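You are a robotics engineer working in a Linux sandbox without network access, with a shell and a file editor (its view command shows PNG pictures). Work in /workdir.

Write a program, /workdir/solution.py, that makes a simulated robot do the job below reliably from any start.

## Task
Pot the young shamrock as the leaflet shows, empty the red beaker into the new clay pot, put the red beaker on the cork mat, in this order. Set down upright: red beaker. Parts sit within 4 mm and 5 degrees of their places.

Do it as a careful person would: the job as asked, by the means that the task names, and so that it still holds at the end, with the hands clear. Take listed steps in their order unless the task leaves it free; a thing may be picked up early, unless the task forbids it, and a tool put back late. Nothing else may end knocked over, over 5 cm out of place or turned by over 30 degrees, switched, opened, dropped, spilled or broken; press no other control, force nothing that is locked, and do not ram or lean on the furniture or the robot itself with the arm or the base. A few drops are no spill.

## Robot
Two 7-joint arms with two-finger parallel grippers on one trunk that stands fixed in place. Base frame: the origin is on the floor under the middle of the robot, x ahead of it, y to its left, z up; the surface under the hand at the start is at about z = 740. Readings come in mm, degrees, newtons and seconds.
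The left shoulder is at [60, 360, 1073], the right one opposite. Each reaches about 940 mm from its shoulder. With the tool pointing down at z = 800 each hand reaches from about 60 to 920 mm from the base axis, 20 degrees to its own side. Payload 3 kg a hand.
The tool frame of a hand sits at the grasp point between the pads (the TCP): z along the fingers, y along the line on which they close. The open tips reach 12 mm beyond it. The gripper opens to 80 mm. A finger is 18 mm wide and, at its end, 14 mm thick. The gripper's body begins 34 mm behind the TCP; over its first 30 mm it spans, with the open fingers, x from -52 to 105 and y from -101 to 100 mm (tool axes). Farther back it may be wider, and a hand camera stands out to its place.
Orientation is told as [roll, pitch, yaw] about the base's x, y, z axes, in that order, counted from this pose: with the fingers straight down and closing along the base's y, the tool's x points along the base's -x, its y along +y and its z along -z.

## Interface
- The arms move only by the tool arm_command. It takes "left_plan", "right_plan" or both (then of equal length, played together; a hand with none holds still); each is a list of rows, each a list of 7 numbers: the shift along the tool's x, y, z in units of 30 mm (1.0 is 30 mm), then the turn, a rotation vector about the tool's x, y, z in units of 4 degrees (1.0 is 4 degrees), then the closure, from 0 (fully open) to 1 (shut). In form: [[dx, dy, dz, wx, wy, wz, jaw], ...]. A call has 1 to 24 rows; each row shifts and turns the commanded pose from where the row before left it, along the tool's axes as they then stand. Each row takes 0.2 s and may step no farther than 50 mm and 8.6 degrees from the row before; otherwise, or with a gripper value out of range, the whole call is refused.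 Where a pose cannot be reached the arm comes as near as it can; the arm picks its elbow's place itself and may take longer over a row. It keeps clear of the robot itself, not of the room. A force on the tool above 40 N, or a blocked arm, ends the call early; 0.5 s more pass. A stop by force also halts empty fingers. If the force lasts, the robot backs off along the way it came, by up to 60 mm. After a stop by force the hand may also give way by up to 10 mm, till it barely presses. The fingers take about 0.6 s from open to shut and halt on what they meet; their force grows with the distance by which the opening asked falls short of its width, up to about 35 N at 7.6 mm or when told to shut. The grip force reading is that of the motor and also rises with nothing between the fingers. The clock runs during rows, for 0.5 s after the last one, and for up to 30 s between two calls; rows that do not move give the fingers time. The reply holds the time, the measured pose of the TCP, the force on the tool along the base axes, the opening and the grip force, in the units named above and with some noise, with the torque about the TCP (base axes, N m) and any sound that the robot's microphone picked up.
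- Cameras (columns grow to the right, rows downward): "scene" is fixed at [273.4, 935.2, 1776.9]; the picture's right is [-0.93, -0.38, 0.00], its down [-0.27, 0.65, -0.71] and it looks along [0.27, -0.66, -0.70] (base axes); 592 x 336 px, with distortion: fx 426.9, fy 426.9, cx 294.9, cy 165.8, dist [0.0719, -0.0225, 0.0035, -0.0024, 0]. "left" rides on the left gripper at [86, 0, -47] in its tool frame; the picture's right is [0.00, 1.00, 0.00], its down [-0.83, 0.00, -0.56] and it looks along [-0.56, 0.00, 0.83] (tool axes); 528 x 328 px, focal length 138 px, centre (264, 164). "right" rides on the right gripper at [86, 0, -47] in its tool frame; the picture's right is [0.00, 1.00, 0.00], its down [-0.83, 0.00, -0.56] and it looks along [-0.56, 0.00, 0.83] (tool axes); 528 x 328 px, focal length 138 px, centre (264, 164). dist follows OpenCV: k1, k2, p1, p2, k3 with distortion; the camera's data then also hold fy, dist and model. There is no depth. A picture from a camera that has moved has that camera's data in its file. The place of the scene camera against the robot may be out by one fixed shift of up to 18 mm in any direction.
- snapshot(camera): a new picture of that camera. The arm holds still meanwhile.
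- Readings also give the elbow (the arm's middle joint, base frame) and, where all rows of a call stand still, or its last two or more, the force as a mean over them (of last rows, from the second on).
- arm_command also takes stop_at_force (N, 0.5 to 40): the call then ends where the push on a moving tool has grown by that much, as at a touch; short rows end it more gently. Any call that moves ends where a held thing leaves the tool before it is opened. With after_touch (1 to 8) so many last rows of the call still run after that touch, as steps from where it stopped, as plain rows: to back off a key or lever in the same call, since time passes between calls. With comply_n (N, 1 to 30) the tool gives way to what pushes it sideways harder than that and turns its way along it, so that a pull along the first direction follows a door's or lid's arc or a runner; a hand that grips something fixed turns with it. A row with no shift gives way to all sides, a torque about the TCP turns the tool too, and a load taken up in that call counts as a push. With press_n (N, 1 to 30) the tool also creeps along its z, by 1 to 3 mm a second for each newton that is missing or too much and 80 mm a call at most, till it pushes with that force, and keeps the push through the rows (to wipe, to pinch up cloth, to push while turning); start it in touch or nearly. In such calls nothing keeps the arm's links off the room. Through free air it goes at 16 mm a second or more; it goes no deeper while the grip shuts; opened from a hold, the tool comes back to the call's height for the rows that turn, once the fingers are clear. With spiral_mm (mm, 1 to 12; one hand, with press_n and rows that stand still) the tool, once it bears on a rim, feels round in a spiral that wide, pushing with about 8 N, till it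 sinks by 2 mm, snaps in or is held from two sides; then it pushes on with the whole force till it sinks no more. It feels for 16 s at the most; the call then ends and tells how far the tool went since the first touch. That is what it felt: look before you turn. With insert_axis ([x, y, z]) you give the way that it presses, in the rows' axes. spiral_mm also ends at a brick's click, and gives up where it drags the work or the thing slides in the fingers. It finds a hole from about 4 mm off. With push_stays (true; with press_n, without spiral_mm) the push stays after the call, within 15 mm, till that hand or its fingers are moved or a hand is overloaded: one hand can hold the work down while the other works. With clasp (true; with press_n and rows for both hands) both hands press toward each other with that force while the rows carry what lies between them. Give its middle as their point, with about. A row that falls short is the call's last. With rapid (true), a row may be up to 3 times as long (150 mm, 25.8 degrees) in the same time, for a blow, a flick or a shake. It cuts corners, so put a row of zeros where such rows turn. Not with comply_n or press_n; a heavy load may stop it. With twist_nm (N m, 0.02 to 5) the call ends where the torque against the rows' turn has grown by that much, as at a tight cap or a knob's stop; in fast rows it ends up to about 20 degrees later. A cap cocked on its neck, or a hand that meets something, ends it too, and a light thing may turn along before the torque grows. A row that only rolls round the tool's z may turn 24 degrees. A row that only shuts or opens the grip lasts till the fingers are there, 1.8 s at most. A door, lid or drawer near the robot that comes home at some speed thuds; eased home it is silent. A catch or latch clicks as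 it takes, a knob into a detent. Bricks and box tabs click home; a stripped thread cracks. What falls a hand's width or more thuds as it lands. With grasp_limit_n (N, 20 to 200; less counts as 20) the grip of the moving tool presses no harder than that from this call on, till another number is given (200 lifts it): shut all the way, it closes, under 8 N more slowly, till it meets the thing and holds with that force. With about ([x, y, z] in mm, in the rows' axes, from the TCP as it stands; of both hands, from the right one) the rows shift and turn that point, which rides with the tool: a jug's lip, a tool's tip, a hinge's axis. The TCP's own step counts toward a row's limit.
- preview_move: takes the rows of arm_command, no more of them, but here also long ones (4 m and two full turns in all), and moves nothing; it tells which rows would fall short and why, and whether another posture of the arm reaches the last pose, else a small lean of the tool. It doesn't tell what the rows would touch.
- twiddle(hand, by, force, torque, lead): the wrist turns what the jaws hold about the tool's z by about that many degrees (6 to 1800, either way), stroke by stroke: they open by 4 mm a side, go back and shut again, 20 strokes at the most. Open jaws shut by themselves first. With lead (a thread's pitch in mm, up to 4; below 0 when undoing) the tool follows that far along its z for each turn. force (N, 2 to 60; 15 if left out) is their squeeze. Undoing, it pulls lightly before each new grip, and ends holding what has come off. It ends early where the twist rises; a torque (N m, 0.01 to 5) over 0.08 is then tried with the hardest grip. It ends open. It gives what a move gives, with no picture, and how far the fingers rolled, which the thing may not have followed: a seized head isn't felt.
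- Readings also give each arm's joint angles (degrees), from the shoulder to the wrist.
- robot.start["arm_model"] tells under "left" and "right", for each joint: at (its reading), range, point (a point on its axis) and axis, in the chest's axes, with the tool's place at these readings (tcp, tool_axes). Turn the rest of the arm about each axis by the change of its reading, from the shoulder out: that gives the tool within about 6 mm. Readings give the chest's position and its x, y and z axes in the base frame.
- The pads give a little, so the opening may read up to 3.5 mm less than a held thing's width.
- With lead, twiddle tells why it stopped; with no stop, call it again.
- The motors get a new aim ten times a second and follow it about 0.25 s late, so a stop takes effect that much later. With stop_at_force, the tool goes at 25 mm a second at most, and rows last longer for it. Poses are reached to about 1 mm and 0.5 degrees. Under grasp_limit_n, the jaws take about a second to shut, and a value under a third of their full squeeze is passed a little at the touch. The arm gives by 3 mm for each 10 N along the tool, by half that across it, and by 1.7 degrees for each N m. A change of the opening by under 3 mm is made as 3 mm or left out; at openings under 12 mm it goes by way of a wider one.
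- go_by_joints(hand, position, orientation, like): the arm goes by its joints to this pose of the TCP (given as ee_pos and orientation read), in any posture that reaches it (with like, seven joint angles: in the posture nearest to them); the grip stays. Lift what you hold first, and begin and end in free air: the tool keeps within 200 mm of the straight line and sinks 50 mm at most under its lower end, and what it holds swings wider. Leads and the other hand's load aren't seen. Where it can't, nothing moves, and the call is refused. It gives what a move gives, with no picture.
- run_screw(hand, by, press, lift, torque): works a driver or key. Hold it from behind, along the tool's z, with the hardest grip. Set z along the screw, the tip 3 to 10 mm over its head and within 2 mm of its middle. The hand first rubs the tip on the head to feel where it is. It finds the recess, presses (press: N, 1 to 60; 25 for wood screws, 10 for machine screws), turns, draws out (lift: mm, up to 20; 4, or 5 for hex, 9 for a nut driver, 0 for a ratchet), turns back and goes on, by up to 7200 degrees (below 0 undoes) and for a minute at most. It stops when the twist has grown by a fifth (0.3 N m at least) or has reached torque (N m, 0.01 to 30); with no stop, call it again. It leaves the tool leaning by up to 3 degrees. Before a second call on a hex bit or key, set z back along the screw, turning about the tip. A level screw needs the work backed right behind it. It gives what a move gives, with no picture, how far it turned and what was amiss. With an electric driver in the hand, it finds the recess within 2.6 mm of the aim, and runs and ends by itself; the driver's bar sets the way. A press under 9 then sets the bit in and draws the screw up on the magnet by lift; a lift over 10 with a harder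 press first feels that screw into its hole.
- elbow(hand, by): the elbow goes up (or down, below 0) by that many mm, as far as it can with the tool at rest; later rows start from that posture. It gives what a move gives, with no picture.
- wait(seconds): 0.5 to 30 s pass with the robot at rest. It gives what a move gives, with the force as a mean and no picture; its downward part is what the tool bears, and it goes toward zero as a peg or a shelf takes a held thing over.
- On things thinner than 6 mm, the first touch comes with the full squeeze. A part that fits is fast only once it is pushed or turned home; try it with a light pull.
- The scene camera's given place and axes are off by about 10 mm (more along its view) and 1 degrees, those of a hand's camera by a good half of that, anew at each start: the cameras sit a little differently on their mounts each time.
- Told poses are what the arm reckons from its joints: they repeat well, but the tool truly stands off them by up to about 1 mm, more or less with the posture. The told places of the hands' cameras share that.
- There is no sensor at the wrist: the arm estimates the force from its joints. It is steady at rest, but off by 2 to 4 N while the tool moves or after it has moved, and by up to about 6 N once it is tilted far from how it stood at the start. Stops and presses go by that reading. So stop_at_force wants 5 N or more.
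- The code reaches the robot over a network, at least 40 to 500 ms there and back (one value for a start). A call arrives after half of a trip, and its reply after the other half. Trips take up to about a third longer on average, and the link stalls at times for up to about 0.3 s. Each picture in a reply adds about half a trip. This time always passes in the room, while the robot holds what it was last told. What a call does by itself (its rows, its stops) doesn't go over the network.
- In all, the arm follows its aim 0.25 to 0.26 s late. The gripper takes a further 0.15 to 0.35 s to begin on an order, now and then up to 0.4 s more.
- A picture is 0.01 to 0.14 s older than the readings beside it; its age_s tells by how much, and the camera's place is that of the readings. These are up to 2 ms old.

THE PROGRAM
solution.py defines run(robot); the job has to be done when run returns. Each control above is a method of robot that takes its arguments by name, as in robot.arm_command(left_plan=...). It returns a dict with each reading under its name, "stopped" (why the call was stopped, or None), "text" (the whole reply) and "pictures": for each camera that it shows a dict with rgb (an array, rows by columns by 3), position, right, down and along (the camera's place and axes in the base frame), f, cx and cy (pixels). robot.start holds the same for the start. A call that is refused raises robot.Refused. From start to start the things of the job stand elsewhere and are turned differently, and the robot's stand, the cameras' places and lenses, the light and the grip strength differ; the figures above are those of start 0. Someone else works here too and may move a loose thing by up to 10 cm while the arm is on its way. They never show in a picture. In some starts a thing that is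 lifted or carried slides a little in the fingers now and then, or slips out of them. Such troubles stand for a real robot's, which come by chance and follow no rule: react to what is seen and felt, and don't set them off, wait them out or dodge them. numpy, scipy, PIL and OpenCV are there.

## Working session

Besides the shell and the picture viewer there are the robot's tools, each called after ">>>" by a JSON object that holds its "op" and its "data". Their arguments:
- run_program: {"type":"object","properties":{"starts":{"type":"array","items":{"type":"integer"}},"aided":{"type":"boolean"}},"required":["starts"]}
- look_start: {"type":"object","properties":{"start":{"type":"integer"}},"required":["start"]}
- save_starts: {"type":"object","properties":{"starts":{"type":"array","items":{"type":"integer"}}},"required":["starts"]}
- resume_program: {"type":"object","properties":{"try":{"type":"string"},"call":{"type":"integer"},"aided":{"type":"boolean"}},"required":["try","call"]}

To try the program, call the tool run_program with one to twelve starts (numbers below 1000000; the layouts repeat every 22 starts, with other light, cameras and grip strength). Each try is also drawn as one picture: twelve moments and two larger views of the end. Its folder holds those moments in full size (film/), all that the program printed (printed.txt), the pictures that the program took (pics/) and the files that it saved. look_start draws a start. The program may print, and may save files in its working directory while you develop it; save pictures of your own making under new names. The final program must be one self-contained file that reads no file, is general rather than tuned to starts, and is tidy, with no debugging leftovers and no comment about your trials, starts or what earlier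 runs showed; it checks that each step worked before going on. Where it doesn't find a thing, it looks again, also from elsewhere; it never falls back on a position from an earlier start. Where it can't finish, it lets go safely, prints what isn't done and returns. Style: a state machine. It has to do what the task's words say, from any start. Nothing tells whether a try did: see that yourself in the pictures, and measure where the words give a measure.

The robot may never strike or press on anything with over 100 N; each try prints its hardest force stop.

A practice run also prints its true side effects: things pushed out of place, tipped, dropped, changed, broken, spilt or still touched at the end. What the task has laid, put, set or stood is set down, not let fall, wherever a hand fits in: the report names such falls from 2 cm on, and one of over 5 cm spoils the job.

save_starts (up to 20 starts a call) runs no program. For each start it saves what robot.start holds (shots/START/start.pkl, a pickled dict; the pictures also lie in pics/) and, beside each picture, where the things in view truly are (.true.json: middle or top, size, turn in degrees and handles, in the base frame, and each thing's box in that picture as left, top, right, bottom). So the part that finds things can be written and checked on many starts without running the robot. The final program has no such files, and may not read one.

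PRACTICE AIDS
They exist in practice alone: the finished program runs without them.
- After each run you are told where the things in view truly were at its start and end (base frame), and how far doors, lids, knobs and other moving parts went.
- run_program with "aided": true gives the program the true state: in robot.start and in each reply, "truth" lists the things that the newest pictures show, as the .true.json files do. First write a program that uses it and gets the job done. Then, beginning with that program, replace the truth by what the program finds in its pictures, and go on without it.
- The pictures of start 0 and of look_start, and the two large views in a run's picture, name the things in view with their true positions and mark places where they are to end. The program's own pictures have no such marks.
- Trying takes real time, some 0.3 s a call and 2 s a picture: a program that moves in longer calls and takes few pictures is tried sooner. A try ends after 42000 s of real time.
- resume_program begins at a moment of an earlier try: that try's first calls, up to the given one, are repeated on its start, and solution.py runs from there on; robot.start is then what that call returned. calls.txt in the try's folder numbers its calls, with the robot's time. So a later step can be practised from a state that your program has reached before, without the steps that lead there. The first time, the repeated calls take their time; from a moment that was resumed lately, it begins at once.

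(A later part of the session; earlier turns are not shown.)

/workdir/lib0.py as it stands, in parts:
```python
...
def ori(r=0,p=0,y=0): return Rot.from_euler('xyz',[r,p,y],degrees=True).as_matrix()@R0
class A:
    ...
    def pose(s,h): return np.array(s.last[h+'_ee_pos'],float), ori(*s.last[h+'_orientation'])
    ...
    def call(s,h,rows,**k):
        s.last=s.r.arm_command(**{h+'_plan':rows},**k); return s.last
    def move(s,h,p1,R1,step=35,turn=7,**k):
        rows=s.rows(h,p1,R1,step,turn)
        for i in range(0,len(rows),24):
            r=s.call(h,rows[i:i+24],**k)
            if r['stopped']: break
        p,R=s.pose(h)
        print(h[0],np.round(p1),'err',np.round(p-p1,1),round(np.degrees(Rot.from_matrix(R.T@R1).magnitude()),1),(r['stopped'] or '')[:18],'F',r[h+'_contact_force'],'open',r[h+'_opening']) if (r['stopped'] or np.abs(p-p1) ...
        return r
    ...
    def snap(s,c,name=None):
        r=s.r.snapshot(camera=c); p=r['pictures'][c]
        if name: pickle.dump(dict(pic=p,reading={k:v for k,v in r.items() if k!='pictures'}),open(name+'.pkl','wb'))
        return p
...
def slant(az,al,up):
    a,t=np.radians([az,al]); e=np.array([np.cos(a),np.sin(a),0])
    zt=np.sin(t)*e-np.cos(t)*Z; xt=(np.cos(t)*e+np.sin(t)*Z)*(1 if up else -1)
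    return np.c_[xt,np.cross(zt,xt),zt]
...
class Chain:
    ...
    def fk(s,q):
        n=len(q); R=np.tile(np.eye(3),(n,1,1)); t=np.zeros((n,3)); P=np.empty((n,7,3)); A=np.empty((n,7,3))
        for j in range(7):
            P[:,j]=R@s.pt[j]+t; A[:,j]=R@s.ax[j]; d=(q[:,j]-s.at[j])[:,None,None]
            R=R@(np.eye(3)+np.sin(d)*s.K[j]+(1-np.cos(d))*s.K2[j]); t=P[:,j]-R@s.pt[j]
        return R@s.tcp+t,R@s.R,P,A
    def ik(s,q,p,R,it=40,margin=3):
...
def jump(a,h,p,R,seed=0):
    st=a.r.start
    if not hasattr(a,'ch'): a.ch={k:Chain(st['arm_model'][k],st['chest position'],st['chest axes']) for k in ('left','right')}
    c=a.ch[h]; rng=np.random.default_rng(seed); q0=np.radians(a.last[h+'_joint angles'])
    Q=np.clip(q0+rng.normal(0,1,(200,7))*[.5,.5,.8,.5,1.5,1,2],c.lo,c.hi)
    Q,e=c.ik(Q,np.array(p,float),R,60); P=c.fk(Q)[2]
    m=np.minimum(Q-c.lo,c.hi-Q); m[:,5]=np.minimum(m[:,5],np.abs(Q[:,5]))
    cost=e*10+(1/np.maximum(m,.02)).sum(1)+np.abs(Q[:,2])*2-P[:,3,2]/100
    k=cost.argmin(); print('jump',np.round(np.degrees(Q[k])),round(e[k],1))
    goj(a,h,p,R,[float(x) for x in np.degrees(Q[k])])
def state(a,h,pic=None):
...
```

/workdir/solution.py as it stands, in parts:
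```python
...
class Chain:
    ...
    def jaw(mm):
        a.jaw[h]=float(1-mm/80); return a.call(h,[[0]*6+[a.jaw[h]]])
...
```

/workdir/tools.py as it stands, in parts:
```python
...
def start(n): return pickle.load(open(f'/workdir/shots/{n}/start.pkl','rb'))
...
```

```bash
cd /workdir
sed -n '/^def run/,$p' runs/007_start4/solution.py; cat runs/007_start4/calls.txt | sed -n 60,110p | tr '\n' ';'
```

```text
def run(robot):
    a=A(robot); h='left'
    a.move('right',[480,-450,1100],ori())
    def rimmove(name,r,z,tilt,over,az1,az2,zp,tag,F):
        t=a.T(name,h); p,R=rim(t['centre'],r,740+z,az1,tilt,1)
        a.grip(h,30)
        a.move(h,p+Z*120,R); t=a.T(name,h); p,R=rim(t['centre'],r,740+z,az1,tilt,1)
        p=p+R[:,2]*(over-12)
        a.move(h,p-R[:,2]*35,R); a.move(h,p,R,step=10)
        a.grip(h,0); show(a.T(name,h))
        a.move(h,p+Z*60,R,step=15); show(a.T(name,h,tag+'_held'))
        c=recess(a.T('wooden pot stand',h) or a.T('wooden pot stand','scene')); p,R=rim(c,r,zp+z,az2,tilt,1); p=p+R[:,2]*(over-12)
        a.move(h,p+Z*60,R); show(a.T(name,h,tag+'_over'))
        a.move(h,p+Z*25,R); a.move(h,p-Z*6,R,step=3,stop_at_force=F); show(a.T(name,h,tag+'_down'))
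        a.grip(h,14); show(a.T(name,h))
        p,R=a.pose(h); a.move(h,p-R[:,2]*40,R,step=15); a.move(h,p+Z*120,R); show(a.T(name,h,tag+'_end'))
    rimmove('glazed saucer',68.7,26.4,27,14,90,90,746,'saucer',8)
    rimmove('new clay pot',67.5,86,7,17,130,90,752,'pot',6)
    for name,th in (('drainage disc',12),('coir disc',13)):
        R=ori(0,0,90)
        a.grip(h,80)
        a.move(h,[600,400,950],ori(0,0,45))
        c=a.T(name,h)['centre']
        a.move(h,[c[0],c[1],860],R)
        for z in (840,820,800,780):
            c=a.T(name,h)['centre']; print(z+20,c); a.move(h,[c[0],c[1],z],R)
        a.move(h,[c[0],c[1],740+th+12-8],R,step=10)
        a.grip(h,0,grasp_limit_n=200)
        a.move(h,[c[0],c[1],900],R,step=20); show(a.T(name,h,name[:4]+'_held'))
        R=ori(); a.move(h,[690,50,900],R); c=a.T('new clay pot',h)['centre']
        a.move(h,[c[0],c[1],820],R); a.move(h,[c[0],c[1],805],R,step=3,stop_at_force=5); show(a.T(name,h,name[:4]+'_down'))
        a.grip(h,60); a.call(h,[[0]*6+[a.jaw[h]]]*2); show(a.T(name,h,name[:4]+'_end'))
        a.move(h,[c[0],c[1],900],R); a.T(name,h,name[:4]+'_top')
    a.move(h,[480,400,1100],ori())
    print('first half done')
    h='right'; a.verbose=True; name='young shamrock'
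    a.move(h,[700,-314,950],ori()); c=a.T(name,h)['centre']
    def tufts(pic=None):
        r=a.r.snapshot(camera=h)
        if pic: pickle.dump(dict(pic=r['pictures'][h]),open(pic+'.pkl','wb'))
        print('  ',[(t.get('now') if 'now' in t else (t['centre'],t['tilt'])) for t in r['truth'] if 'tuft' in t['name'] or t['name']==name])
    for z in (880,840,825,810,795,783):
        a.move(h,[c[0],c[1],z],ori(),step=6); tufts('plant%d'%z)
    a.grip(h,0,grasp_limit_n=20); tufts()
    a.move(h,[c[0],c[1],940],ori(),step=15); tufts('plant_held')
    a.move(h,[690,50,940],ori()); c=a.T('new clay pot',h)['centre']
    a.move(h,[c[0],c[1],845],ori(),step=15); a.move(h,[c[0],c[1],820],ori(),step=3,stop_at_force=5); tufts('plant_down')
    a.grip(h,72); tufts()
    a.move(h,[c[0],c[1],930],ori(),step=8); tufts('plant_end')
    a.move(h,[c[0]-20,c[1],930],ori(),step=8); tufts()
60 60.3 s arm_command;61 60.4 s snapshot;62 61.7 s arm_command;63 63.5 s arm_command;64 63.6 s snapshot;65 64.8 s arm_command;66 65.8 s arm_command;67 65.9 s snapshot;68 67.1 s arm_command;69 67.2 s snapshot;70 68.8 s arm_command;71 71.6 s arm_command;72 71.7 s snapshot;73 73.7 s arm_command;74 73.8 s snapshot;75 74.6 s arm_command;76 74.7 s snapshot;77 75.5 s arm_command;78 75.6 s snapshot;79 76.4 s arm_command;80 76.5 s snapshot;81 77.4 s arm_command;82 78.6 s arm_command;83 80.3 s arm_command;84 82.5 s arm_command;85 82.5 s snapshot;86 85.8 s arm_command;87 85.8 s snapshot;88 87.2 s arm_command;89 88.8 s arm_command;90 88.9 s snapshot;91 90.4 s arm_command;92 91.4 s arm_command;93 91.5 s snapshot;94 92.7 s arm_command;95 92.8 s snapshot;96 96.0 s arm_command;97 98.4 s arm_command;98 98.5 s snapshot;99 102.1 s arm_command;100 102.2 s snapshot;101 104.2 s arm_command;102 104.2 s snapshot;103 106.1 s arm_command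;104 106.2 s snapshot;105 107.8 s arm_command;106 107.9 s snapshot;107 109.6 s arm_command;108 109.6 s snapshot;109 111.3 s arm_command;110 111.3 s snapshot;
```

```bash
cd /workdir; python3 - <<'E'
import pickle
s=pickle.load(open('shots/4/start.pkl','rb'))
src=open('lib0.py').read()
src=src.replace("    st=a.r.start\n","    st=a.r.start\n    if 'arm_model' not in st: st=MODEL\n")
src+="MODEL="+repr({k:s[k] for k in ('arm_model','chest position','chest axes')})+"\n"
src+='''def jaw(a,h,mm,**k):
    a.jaw[h]=float(1-mm/80); return a.call(h,[[0]*6+[a.jaw[h]]],**k)
def light(a,h):
    for mm in (56.3,55.3,54.4,53.5,52.6,51.7,50.7):
        jaw(a,h,mm+4); r=jaw(a,h,mm); F=np.mean([a.r.wait(seconds=.5)[h+'_grasp_force'] for _ in range(4)])
        print('  jaw',mm,round(F,2),r['stopped'])
        if r['stopped']: return False
        if F>.65 and mm<54: return True
    return False
def unit(az): return np.array([np.cos(np.radians(az)),np.sin(np.radians(az)),0])
'''
open('lib0.py','w').write(src)
E
cat lib0.py > solution.py; cat >> solution.py <<'E'
def run(robot):
    a=A(robot); h='right'
    jump(a,h,[650,-420,950],slant(60,70,1))
    al,h0=75,0
    c,yaw,tl,T0=state(a,h); az=60; e=unit(az); R=slant(az,al,1)
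    tip=lambda D,z:np.r_[c[:2],z]-e*D-R[:,2]*12
    def st(tag,pic=None):
        c1,y1,t1,T=state(a,h,pic); d=c1-c; print('   ',tag,round(d@e,1),round(d@np.cross(Z,e),1),c1[2],y1,t1,np.round(T,1),a.last[h+'_opening'],a.last[h+'_grasp_force'],a.last[h+'_contact_force']); return c1
    a.move(h,tip(60,795),R); a.move(h,tip(h0,779),R,step=10); a.move(h,tip(h0,779),R); st('in')
    if not light(a,h): return
    a.move(h,tip(h0,790),R,step=4); a.move(h,tip(h0,960),R,step=20); st('up')
    c=np.array(a.T('new clay pot','scene')['centre']); print('pot',c)
    az=75; e=unit(az); R=slant(az,al,1)
    a.move(h,tip(13,960),R,step=25); st('over')
    a.move(h,tip(13,865),R,step=15); st('low')
    a.move(h,tip(13,843),R,step=2,stop_at_force=6); p,_=a.pose(h); print('tip z',(p+R[:,2]*12)[2]); st('down')
    jaw(a,h,58); st('58'); jaw(a,h,66); st('66'); jaw(a,h,80); st('80')
    for D in (20,30,40,55,70): a.move(h,tip(D,848),R,step=5); st(D)
    a.move(h,tip(70,950),R); st('end','end')
    for i,(dx,pit) in enumerate(((0,34),(60,10),(110,-10))):
        R=ori(0,0,0)@Rot.from_rotvec([0,np.radians(pit),0]).as_matrix()
        jump(a,h,c*[1,1,0]+[-dx,0,1020]-R@[86,0,-47],R); st('look','look%d'%i)
E
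```

```text
(no output)
```

>>> {"op": "resume_program", "data": {"try": "runs/007_start4", "call": 96, "aided": true}}

```text
start 4: the program crashed; ended at 155 s after 59 calls; force stops 0; side effects: rp leaves3 is still touched; picture: runs/018_start4/film.png
truly, at the start (base frame, mm): wooden pot stand middle [677.0, 42.0, 750.0], turned -63.0 degrees; yellow name label middle [623.0, -138.0, 769.0], turned -99.0 degrees; glazed saucer middle [651.0, 270.0, 753.0], turned -168.0 degrees; new clay pot middle [854.0, 396.0, 783.0], turned 87.0 degrees; drainage disc middle [583.0, 439.0, 746.0], turned -116.0 degrees; coir disc middle [717.0, 411.0, 747.0], turned 50.0 degrees; young shamrock middle [745.0, -314.0, 763.0], turned 125.0 degrees; red beaker middle [787.0, -162.0, 810.0], turned 85.0 degrees; cork mat top [589.0, -290.0, 745.0], turned -87.0 degrees; first young leaf tuft middle [722.0, -296.0, 830.0], turned to 0.0 degrees (shut -45.0, open 60.0); second young leaf tuft middle [723.0, -330.0, 834.0], turned to 0.0 degrees (shut -45.0, open 60.0); fifth young leaf tuft middle [754.0, -288.0, 834.0], turned to 0.0 degrees (shut -45.0, open 60.0); third young leaf tuft middle [754.0, -338.0, 838.0], turned to 0.0 degrees (shut -45.0, open 60.0); fourth young leaf tuft middle [772.0, -314.0, 836.0], turned to 0.0 degrees (shut -45.0, open 60.0); little label block middle [623.0, -138.0, 750.0], turned -99.0 degrees; cork mat middle [589.0, -290.0, 743.0], turned -87.0 degrees
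truly, at the end (base frame, mm): wooden pot stand middle [677.0, 45.0, 750.0], turned -63.0 degrees; yellow name label middle [623.0, -138.0, 769.0], turned -99.0 degrees; glazed saucer middle [690.0, 52.0, 760.0], turned -169.0 degrees; new clay pot middle [695.0, 45.0, 795.0], turned 45.0 degrees; drainage disc middle [697.0, 45.0, 765.0], turned 151.0 degrees; coir disc middle [694.0, 43.0, 777.0], turned -44.0 degrees; young shamrock middle [719.0, -44.0, 890.0], turned 150.0 degrees; red beaker middle [787.0, -162.0, 810.0], turned 85.0 degrees; cork mat top [589.0, -290.0, 745.0], turned -87.0 degrees; third young leaf tuft middle [686.0, -32.0, 961.0], turned to -6.1 degrees (shut -45.0, open 60.0); second young leaf tuft middle [666.0, -45.0, 945.0], turned to -1.6 degrees (shut -45.0, open 60.0); fourth young leaf tuft middle [699.0, -9.0, 956.0], turned to -0.6 degrees (shut -45.0, open 60.0); first young leaf tuft middle [658.0, -20.0, 922.0], turned to 1.1 degrees (shut -45.0, open 60.0); fifth young leaf tuft middle [680.0, 4.0, 934.0], turned to 0.6 degrees (shut -45.0, open 60.0); little label block middle [623.0, -138.0, 750.0], turned -99.0 degrees; cork mat middle [589.0, -290.0, 743.0], turned -87.0 degrees
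truly, parts that move: first young leaf tuft turns from -45 (shut) to 60 (open) degrees: 0 at the start, -0.2 to 1.1 on the way, 1.1 at the end; second young leaf tuft turns from -45 (shut) to 60 (open) degrees: 0 at the start, -10.5 to 0.6 on the way, -1.6 at the end; fifth young leaf tuft turns from -45 (shut) to 60 (open) degrees: 0 at the start, -0.9 to 1 on the way, 0.6 at the end; third young leaf tuft turns from -45 (shut) to 60 (open) degrees: 0 at the start, -7.1 to 0.4 on the way, -6.1 at the end; fourth young leaf tuft turns from -45 (shut) to 60 (open) degrees: 0 at the start, -22.6 to 0.6 on the way, -0.6 at the end
2.  84.  69.  40.] 0.0
    in 1.4 -0.4 763.0 124.0 0 [0.  0.1 0.  0.  0. ] 79.9 0.2 [-1.4, -2.2, 0.8]
  jaw 56.3 0.02 None
  jaw 55.3 0.1 None
  jaw 54.4 0.5 None
  jaw 53.5 1.2 None
    up -15.3 8.5 913.0 119.0 22 [  0.5 -10.5  -4.3  -1.8   0.6] 53.2 0.0 [-1.0, -2.3, -1.1]
pot [692.  52. 795.]
    over -28.5 5.8 915.0 134.0 23 [ 0.4 -9.2 -3.2 -1.2  0.6] 53.2 0.1 [-2.0, -2.1, -0.7]
    low -24.3 1.8 817.0 122.0 27 [ 0.4 -9.8 -1.5 -0.2  1. ] 52.9 0.1 [-2.3, -1.4, 0.0]
tip z 842.7941714587697
    down -21.6 -0.6 814.0 123.0 23 [ 0.4 -1.4 -1.5  0.6  1. ] 53.2 0.0 [-2.2, -3.7, 2.9]
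    58 -23.8 -0.2 812.0 120.0 16 [ 0.4 -2.2 -2.8  0.4  0.8] 58.3 0.1 [-2.0, -3.5, 1.8]
    66 -21.3 -5.7 811.0 122.0 11 [ 0.4 -2.4 -7.1 -1.5  0.8] 66.4 0.0 [-2.0, -3.5, 1.6]
    80 -15.5 -15.5 808.0 120.0 3 [ 0.4 -7.1 -2.2 -5.5  0.8] 79.9 0.1 [-2.1, -3.4, 1.5]
    20 -13.4 -23.3 808.0 115.0 2 [  0.4  -0.6  -0.5 -20.7   0.5] 79.9 0.2 [-2.4, -1.6, -2.0]
    30 -15.4 -23.8 810.0 115.0 10 [  0.3  -0.4  -0.2 -22.6   0.2] 79.9 0.0 [-3.7, -0.6, 0.2]
    40 -16.3 -24.0 812.0 114.0 18 [  0.1  -0.    0.1 -16.7  -0.2] 79.9 0.1 [-2.9, -1.4, -1.4]
    55 -20.3 -21.0 813.0 116.0 21 [ -0.1   0.2   0.4 -15.6  -0.7] 79.9 0.0 [-1.6, -0.3, -2.1]
    70 -29.0 -23.3 818.0 113.0 27 [-0.2  0.2 -0.1 -0.8 -0.9] 79.9 0.1 [-2.0, -0.3, -0.4]
    end -80.8 -42.4 890.0 150.0 32 [ 1.1 -1.8 -6.8 -0.5  0.6] 79.9 0.1 [-2.2, -2.6, -1.8]
jump [ 24.  81.  23.  11.  -8. 121.  35.] 134.0
Traceback (most recent call last):
  File "solution.py", line 145, in run
    jump(a,h,c*[1,1,0]+[-dx,0,1020]-R@[86,0,-47],R); st('look','look%d'%i)
    ~~~~^^^^^^^^^^^^^^^^^^^^^^^^^^^^^^^^^^^^^^^^^^^
  File "solution.py", line 104, in jump
    goj(a,h,p,R,[float(x) for x in np.degrees(Q[k])])
    ~~~^^^^^^^^^^^^^^^^^^^^^^^^^^^^^^^^^^^^^^^^^^^^^^
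  File "solution.py", line 69, in goj
    a.last=a.r.go_by_joints(hand=h,position=[float(x) for x in p],orientation=[float(x) for x in e],**k)
           ~~~~~~~~~~~~~~~~^^^^^^^^^^^^^^^^^^^^^^^^^^^^^^^^^^^^^^^^^^^^^^^^^^^^^^^^^^^^^^^^^^^^^^^^^^^^^
Refused: it found no way there; nothing moved
```

```bash
cd /workdir
cat >> lib0.py <<'E'
def camR(az,el,roll=0):
    # tool rotation whose camera looks toward azimuth az, el degrees below level
    al=np.cos(np.radians(el))*unit(az)-np.sin(np.radians(el))*Z; rt=np.cross(unit(az),Z); dn=np.cross(al,rt)
    C=np.c_[rt,dn,al]@Rot.from_rotvec([0,0,np.radians(roll)]).as_matrix()
    return C@np.array([[0,1,0],[-.8262,0,-.5633],[-.5633,0,.8262]])
def reach(a,h,p,R):
    st=a.r.start
    if 'arm_model' not in st: st=MODEL
    if not hasattr(a,'ch'): a.ch={k:Chain(st['arm_model'][k],st['chest position'],st['chest axes']) for k in ('left','right')}
    c=a.ch[h]; rng=np.random.default_rng(0); q0=np.radians(a.last[h+'_joint angles'])
    Q=np.clip(q0+rng.normal(0,1,(60,7))*[.5,.5,.8,.5,1.5,1,2],c.lo,c.hi)
    Q,e=c.ik(Q,np.array(p,float),R,50,margin=8); P=c.fk(Q)[2]
    return ((e<.5)&(P[:,3,2]>1000)&(P[:,4,2]>900)).any()
E
cat lib0.py > solution.py; cat >> solution.py <<'E'
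def run(robot):
    a=A(robot); h='right'; n=0
    c=np.array([t for t in robot.start['truth'] if t['name']=='young shamrock'][0]['centre'])*[1,1,0]+[0,0,830]
    for el,dist in ((90,150),(65,150),(42,165),(22,190)):
      for az in range(-180,180,30):
        for roll in (180,150,0):
            R=camR(az,el,roll); al=R@[-.5633,0,.8262]; p=c-al*dist-R@[86,0,-47]
            low=min((p+R@v)[2] for v in ([0,100,-34],[0,-100,-34],[114,0,-70],[-52,0,-44],[0,50,12],[0,-50,12]))
            if low<(890 if el>30 and False else 800) or not reach(a,h,p,R): continue
            if np.hypot(*(p[:2]-[787,-162]))<150 and low<890: continue
            try:
                p0,R1=a.pose(h); a.move(h,[p0[0],p0[1],max(p0[2],1000)],R1)
                jump(a,h,[p[0],p[1],max(p[2],1000)],R)
            except robot.Refused: continue
            a.move(h,p,R); a.snap(h,'v%02d'%n); n+=1; break
    print(n,state(a,h))
E
```

```text
(no output)
```

>>> {"op": "run_program", "data": {"starts": [4], "aided": true}}

```text
start 4: the program ran to its end; ended at 234 s after 177 calls; force stops 0; side effects: none; picture: runs/019_start4/film.png
truly, at the start (base frame, mm): wooden pot stand middle [677.0, 42.0, 750.0], turned -63.0 degrees; yellow name label middle [623.0, -138.0, 769.0], turned -99.0 degrees; glazed saucer middle [651.0, 270.0, 753.0], turned -168.0 degrees; new clay pot middle [854.0, 396.0, 783.0], turned 87.0 degrees; drainage disc middle [583.0, 439.0, 746.0], turned -116.0 degrees; coir disc middle [717.0, 411.0, 747.0], turned 50.0 degrees; young shamrock middle [745.0, -314.0, 763.0], turned 125.0 degrees; red beaker middle [787.0, -162.0, 810.0], turned 85.0 degrees; cork mat top [589.0, -290.0, 745.0], turned -87.0 degrees; first young leaf tuft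 middle [722.0, -296.0, 830.0], turned to 0.0 degrees (shut -45.0, open 60.0); second young leaf tuft middle [723.0, -330.0, 834.0], turned to 0.0 degrees (shut -45.0, open 60.0); fifth young leaf tuft middle [754.0, -288.0, 834.0], turned to 0.0 degrees (shut -45.0, open 60.0); third young leaf tuft middle [754.0, -338.0, 838.0], turned to 0.0 degrees (shut -45.0, open 60.0); fourth young leaf tuft middle [772.0, -314.0, 836.0], turned to 0.0 degrees (shut -45.0, open 60.0); little label block middle [623.0, -138.0, 750.0], turned -99.0 degrees; cork mat middle [589.0, -290.0, 743.0], turned -87.0 degrees
truly, at the end (base frame, mm): wooden pot stand middle [677.0, 42.0, 750.0], turned -63.0 degrees; yellow name label middle [623.0, -138.0, 769.0], turned -99.0 degrees; glazed saucer middle [651.0, 270.0, 753.0], turned -168.0 degrees; new clay pot middle [854.0, 396.0, 783.0], turned 87.0 degrees; drainage disc middle [583.0, 439.0, 746.0], turned -116.0 degrees; coir disc middle [717.0, 411.0, 747.0], turned 50.0 degrees; young shamrock middle [745.0, -314.0, 763.0], turned 125.0 degrees; red beaker middle [787.0, -162.0, 810.0], turned 85.0 degrees; cork mat top [589.0, -290.0, 745.0], turned -87.0 degrees; third young leaf tuft middle [754.0, -338.0, 838.0], turned to 0.0 degrees (shut -45.0, open 60.0); fourth young leaf tuft middle [772.0, -314.0, 836.0], turned to 0.0 degrees (shut -45.0, open 60.0); second young leaf tuft middle [723.0, -330.0, 834.0], turned to 0.0 degrees (shut -45.0, open 60.0); fifth young leaf tuft middle [754.0, -288.0, 834.0], turned to 0.0 degrees (shut -45.0, open 60.0); first young leaf tuft middle [722.0, -296.0, 830.0], turned to 0.0 degrees (shut -45.0, open 60.0); cork mat middle [589.0, -290.0, 743.0], turned -87.0 degrees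; little label block middle [623.0, -138.0, 750.0], turned -99.0 degrees
truly, parts that move: first young leaf tuft turns from -45 (shut) to 60 (open) degrees: 0 at the start, 0 to 0 on the way, 0 at the end; second young leaf tuft turns from -45 (shut) to 60 (open) degrees: 0 at the start, 0 to 0 on the way, 0 at the end; fifth young leaf tuft turns from -45 (shut) to 60 (open) degrees: 0 at the start, 0 to 0 on the way, 0 at the end; third young leaf tuft turns from -45 (shut) to 60 (open) degrees: 0 at the start, 0 to 0 on the way, 0 at the end; fourth young leaf tuft turns from -45 (shut) to 60 (open) degrees: 0 at the start, 0 to 0 on the way, 0 at the end
jump [ -63.   31.   68.  122.  -73.   25. -124.] 0.0
jump [ 38.  16. -37. 120.  61.  27. 104.] 0.0
jump [ -5.  19.   0. 109.  45.  46.  85.] 0.0
jump [-8. 31. -0. 87. 36. 71. 67.] 0.0
jump [-7. 51.  0. 53. 27. 98. 51.] 0.0
jump [   4.   14.    3.  119.  -49.   27. -102.] 0.0
jump [ -61.   28.   64.  122.  -70.   22. -125.] 0.0
jump [ 27.  14. -25. 121.  56.  25. 106.] 0.0
jump [ -4.  19.  -1. 109.  46.  46.  84.] 0.0
jump [-8. 31. -0. 87. 36. 71. 67.] 0.0
jump [   7.   14.   -0.  119.  -48.   27. -103.] 0.0
jump [   7.   14.    0.  119.  -49.   27. -103.] 0.0
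jump [   4.   21.   -0.  104.   -1.   46. -175.] 0.0
jump [ -48.   37.   60.  101.  -34.   54. -187.] 0.0
jump [ 44.  36. -53.  95.  41.  63.  98.] 0.0
jump [ 2. 28. -2. 90. 12. 62. 85.] 0.0
jump [ 0. 32.  1. 82.  8. 70. 58.] 0.0
jump [ 2. 36.  0. 76.  5. 76. 30.] 0.0
jump [ 4. 38. -0. 73.  1. 79.  3.] 0.0
jump [  6.  37.  -0.  74.  -4.  77. -24.] 0.0
jump [  7.  33.   0.  81.  -8.  72. -50.] 0.0
jump [  7.  29.  -0.  88. -10.  64. -78.] 0.0
jump [   7.   25.   -0.   96.  -10.   56. -108.] 0.0
jump [   5.   22.    0.  101.   -7.   49. -140.] 0.0
jump [   3.   46.   -0.   57.    1.   90. -177.] 0.0
jump [ -14.   49.   36.   60.  -30.   91. -192.] 0.0
jump [ -33.   76.   93.   69.  -84.  110. -205.] 0.0
jump [ 17.  30. -10.  87.  -9.  65. 103.] 0.0
jump [  8.  23.   0.  99. -16.  54.  78.] 0.0
jump [  7.  19.  -0. 107. -12.  43.  44.] 0.0
jump [  4.  17.  -0. 111.  -2.  38.   5.] 0.0
jump [  2.  18.   0. 109.  10.  41. -35.] 0.0
jump [ -0.  22.  -0. 101.  15.  51. -70.] 0.0
jump [ -2.  28.  -0.  90.  15.  63. -99.] 0.0
jump [  -1.   35.    0.   77.   12.   75. -125.] 0.0
jump [   1.   42.   -0.   64.    7.   85. -151.] 0.0
jump [ 53.  48. -51.  78.   3.  74. 100.] 0.0
jump [ 19.  20.  -3. 106. -41.  53. 102.] 0.0
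jump [  9.  10.   0. 124. -49.  28.  80.] 0.0
jump [-71.  28.  74. 128. -73.  23.  57.] 0.0
jump [  3.   9.  -1. 127.  49.  21. -72.] 0.0
jump [ -8.  17.  -0. 112.  45.  47. -98.] 0.0
jump [ -11.   32.   -0.   85.   35.   73. -115.] 0.0
jump [ -17.   67.   27.   27.    4.  108. -121.] 0.5
44 (array([ 745., -314.,  763.]), 125.0, 0, array([0., 0., 0., 0., 0.]))
```

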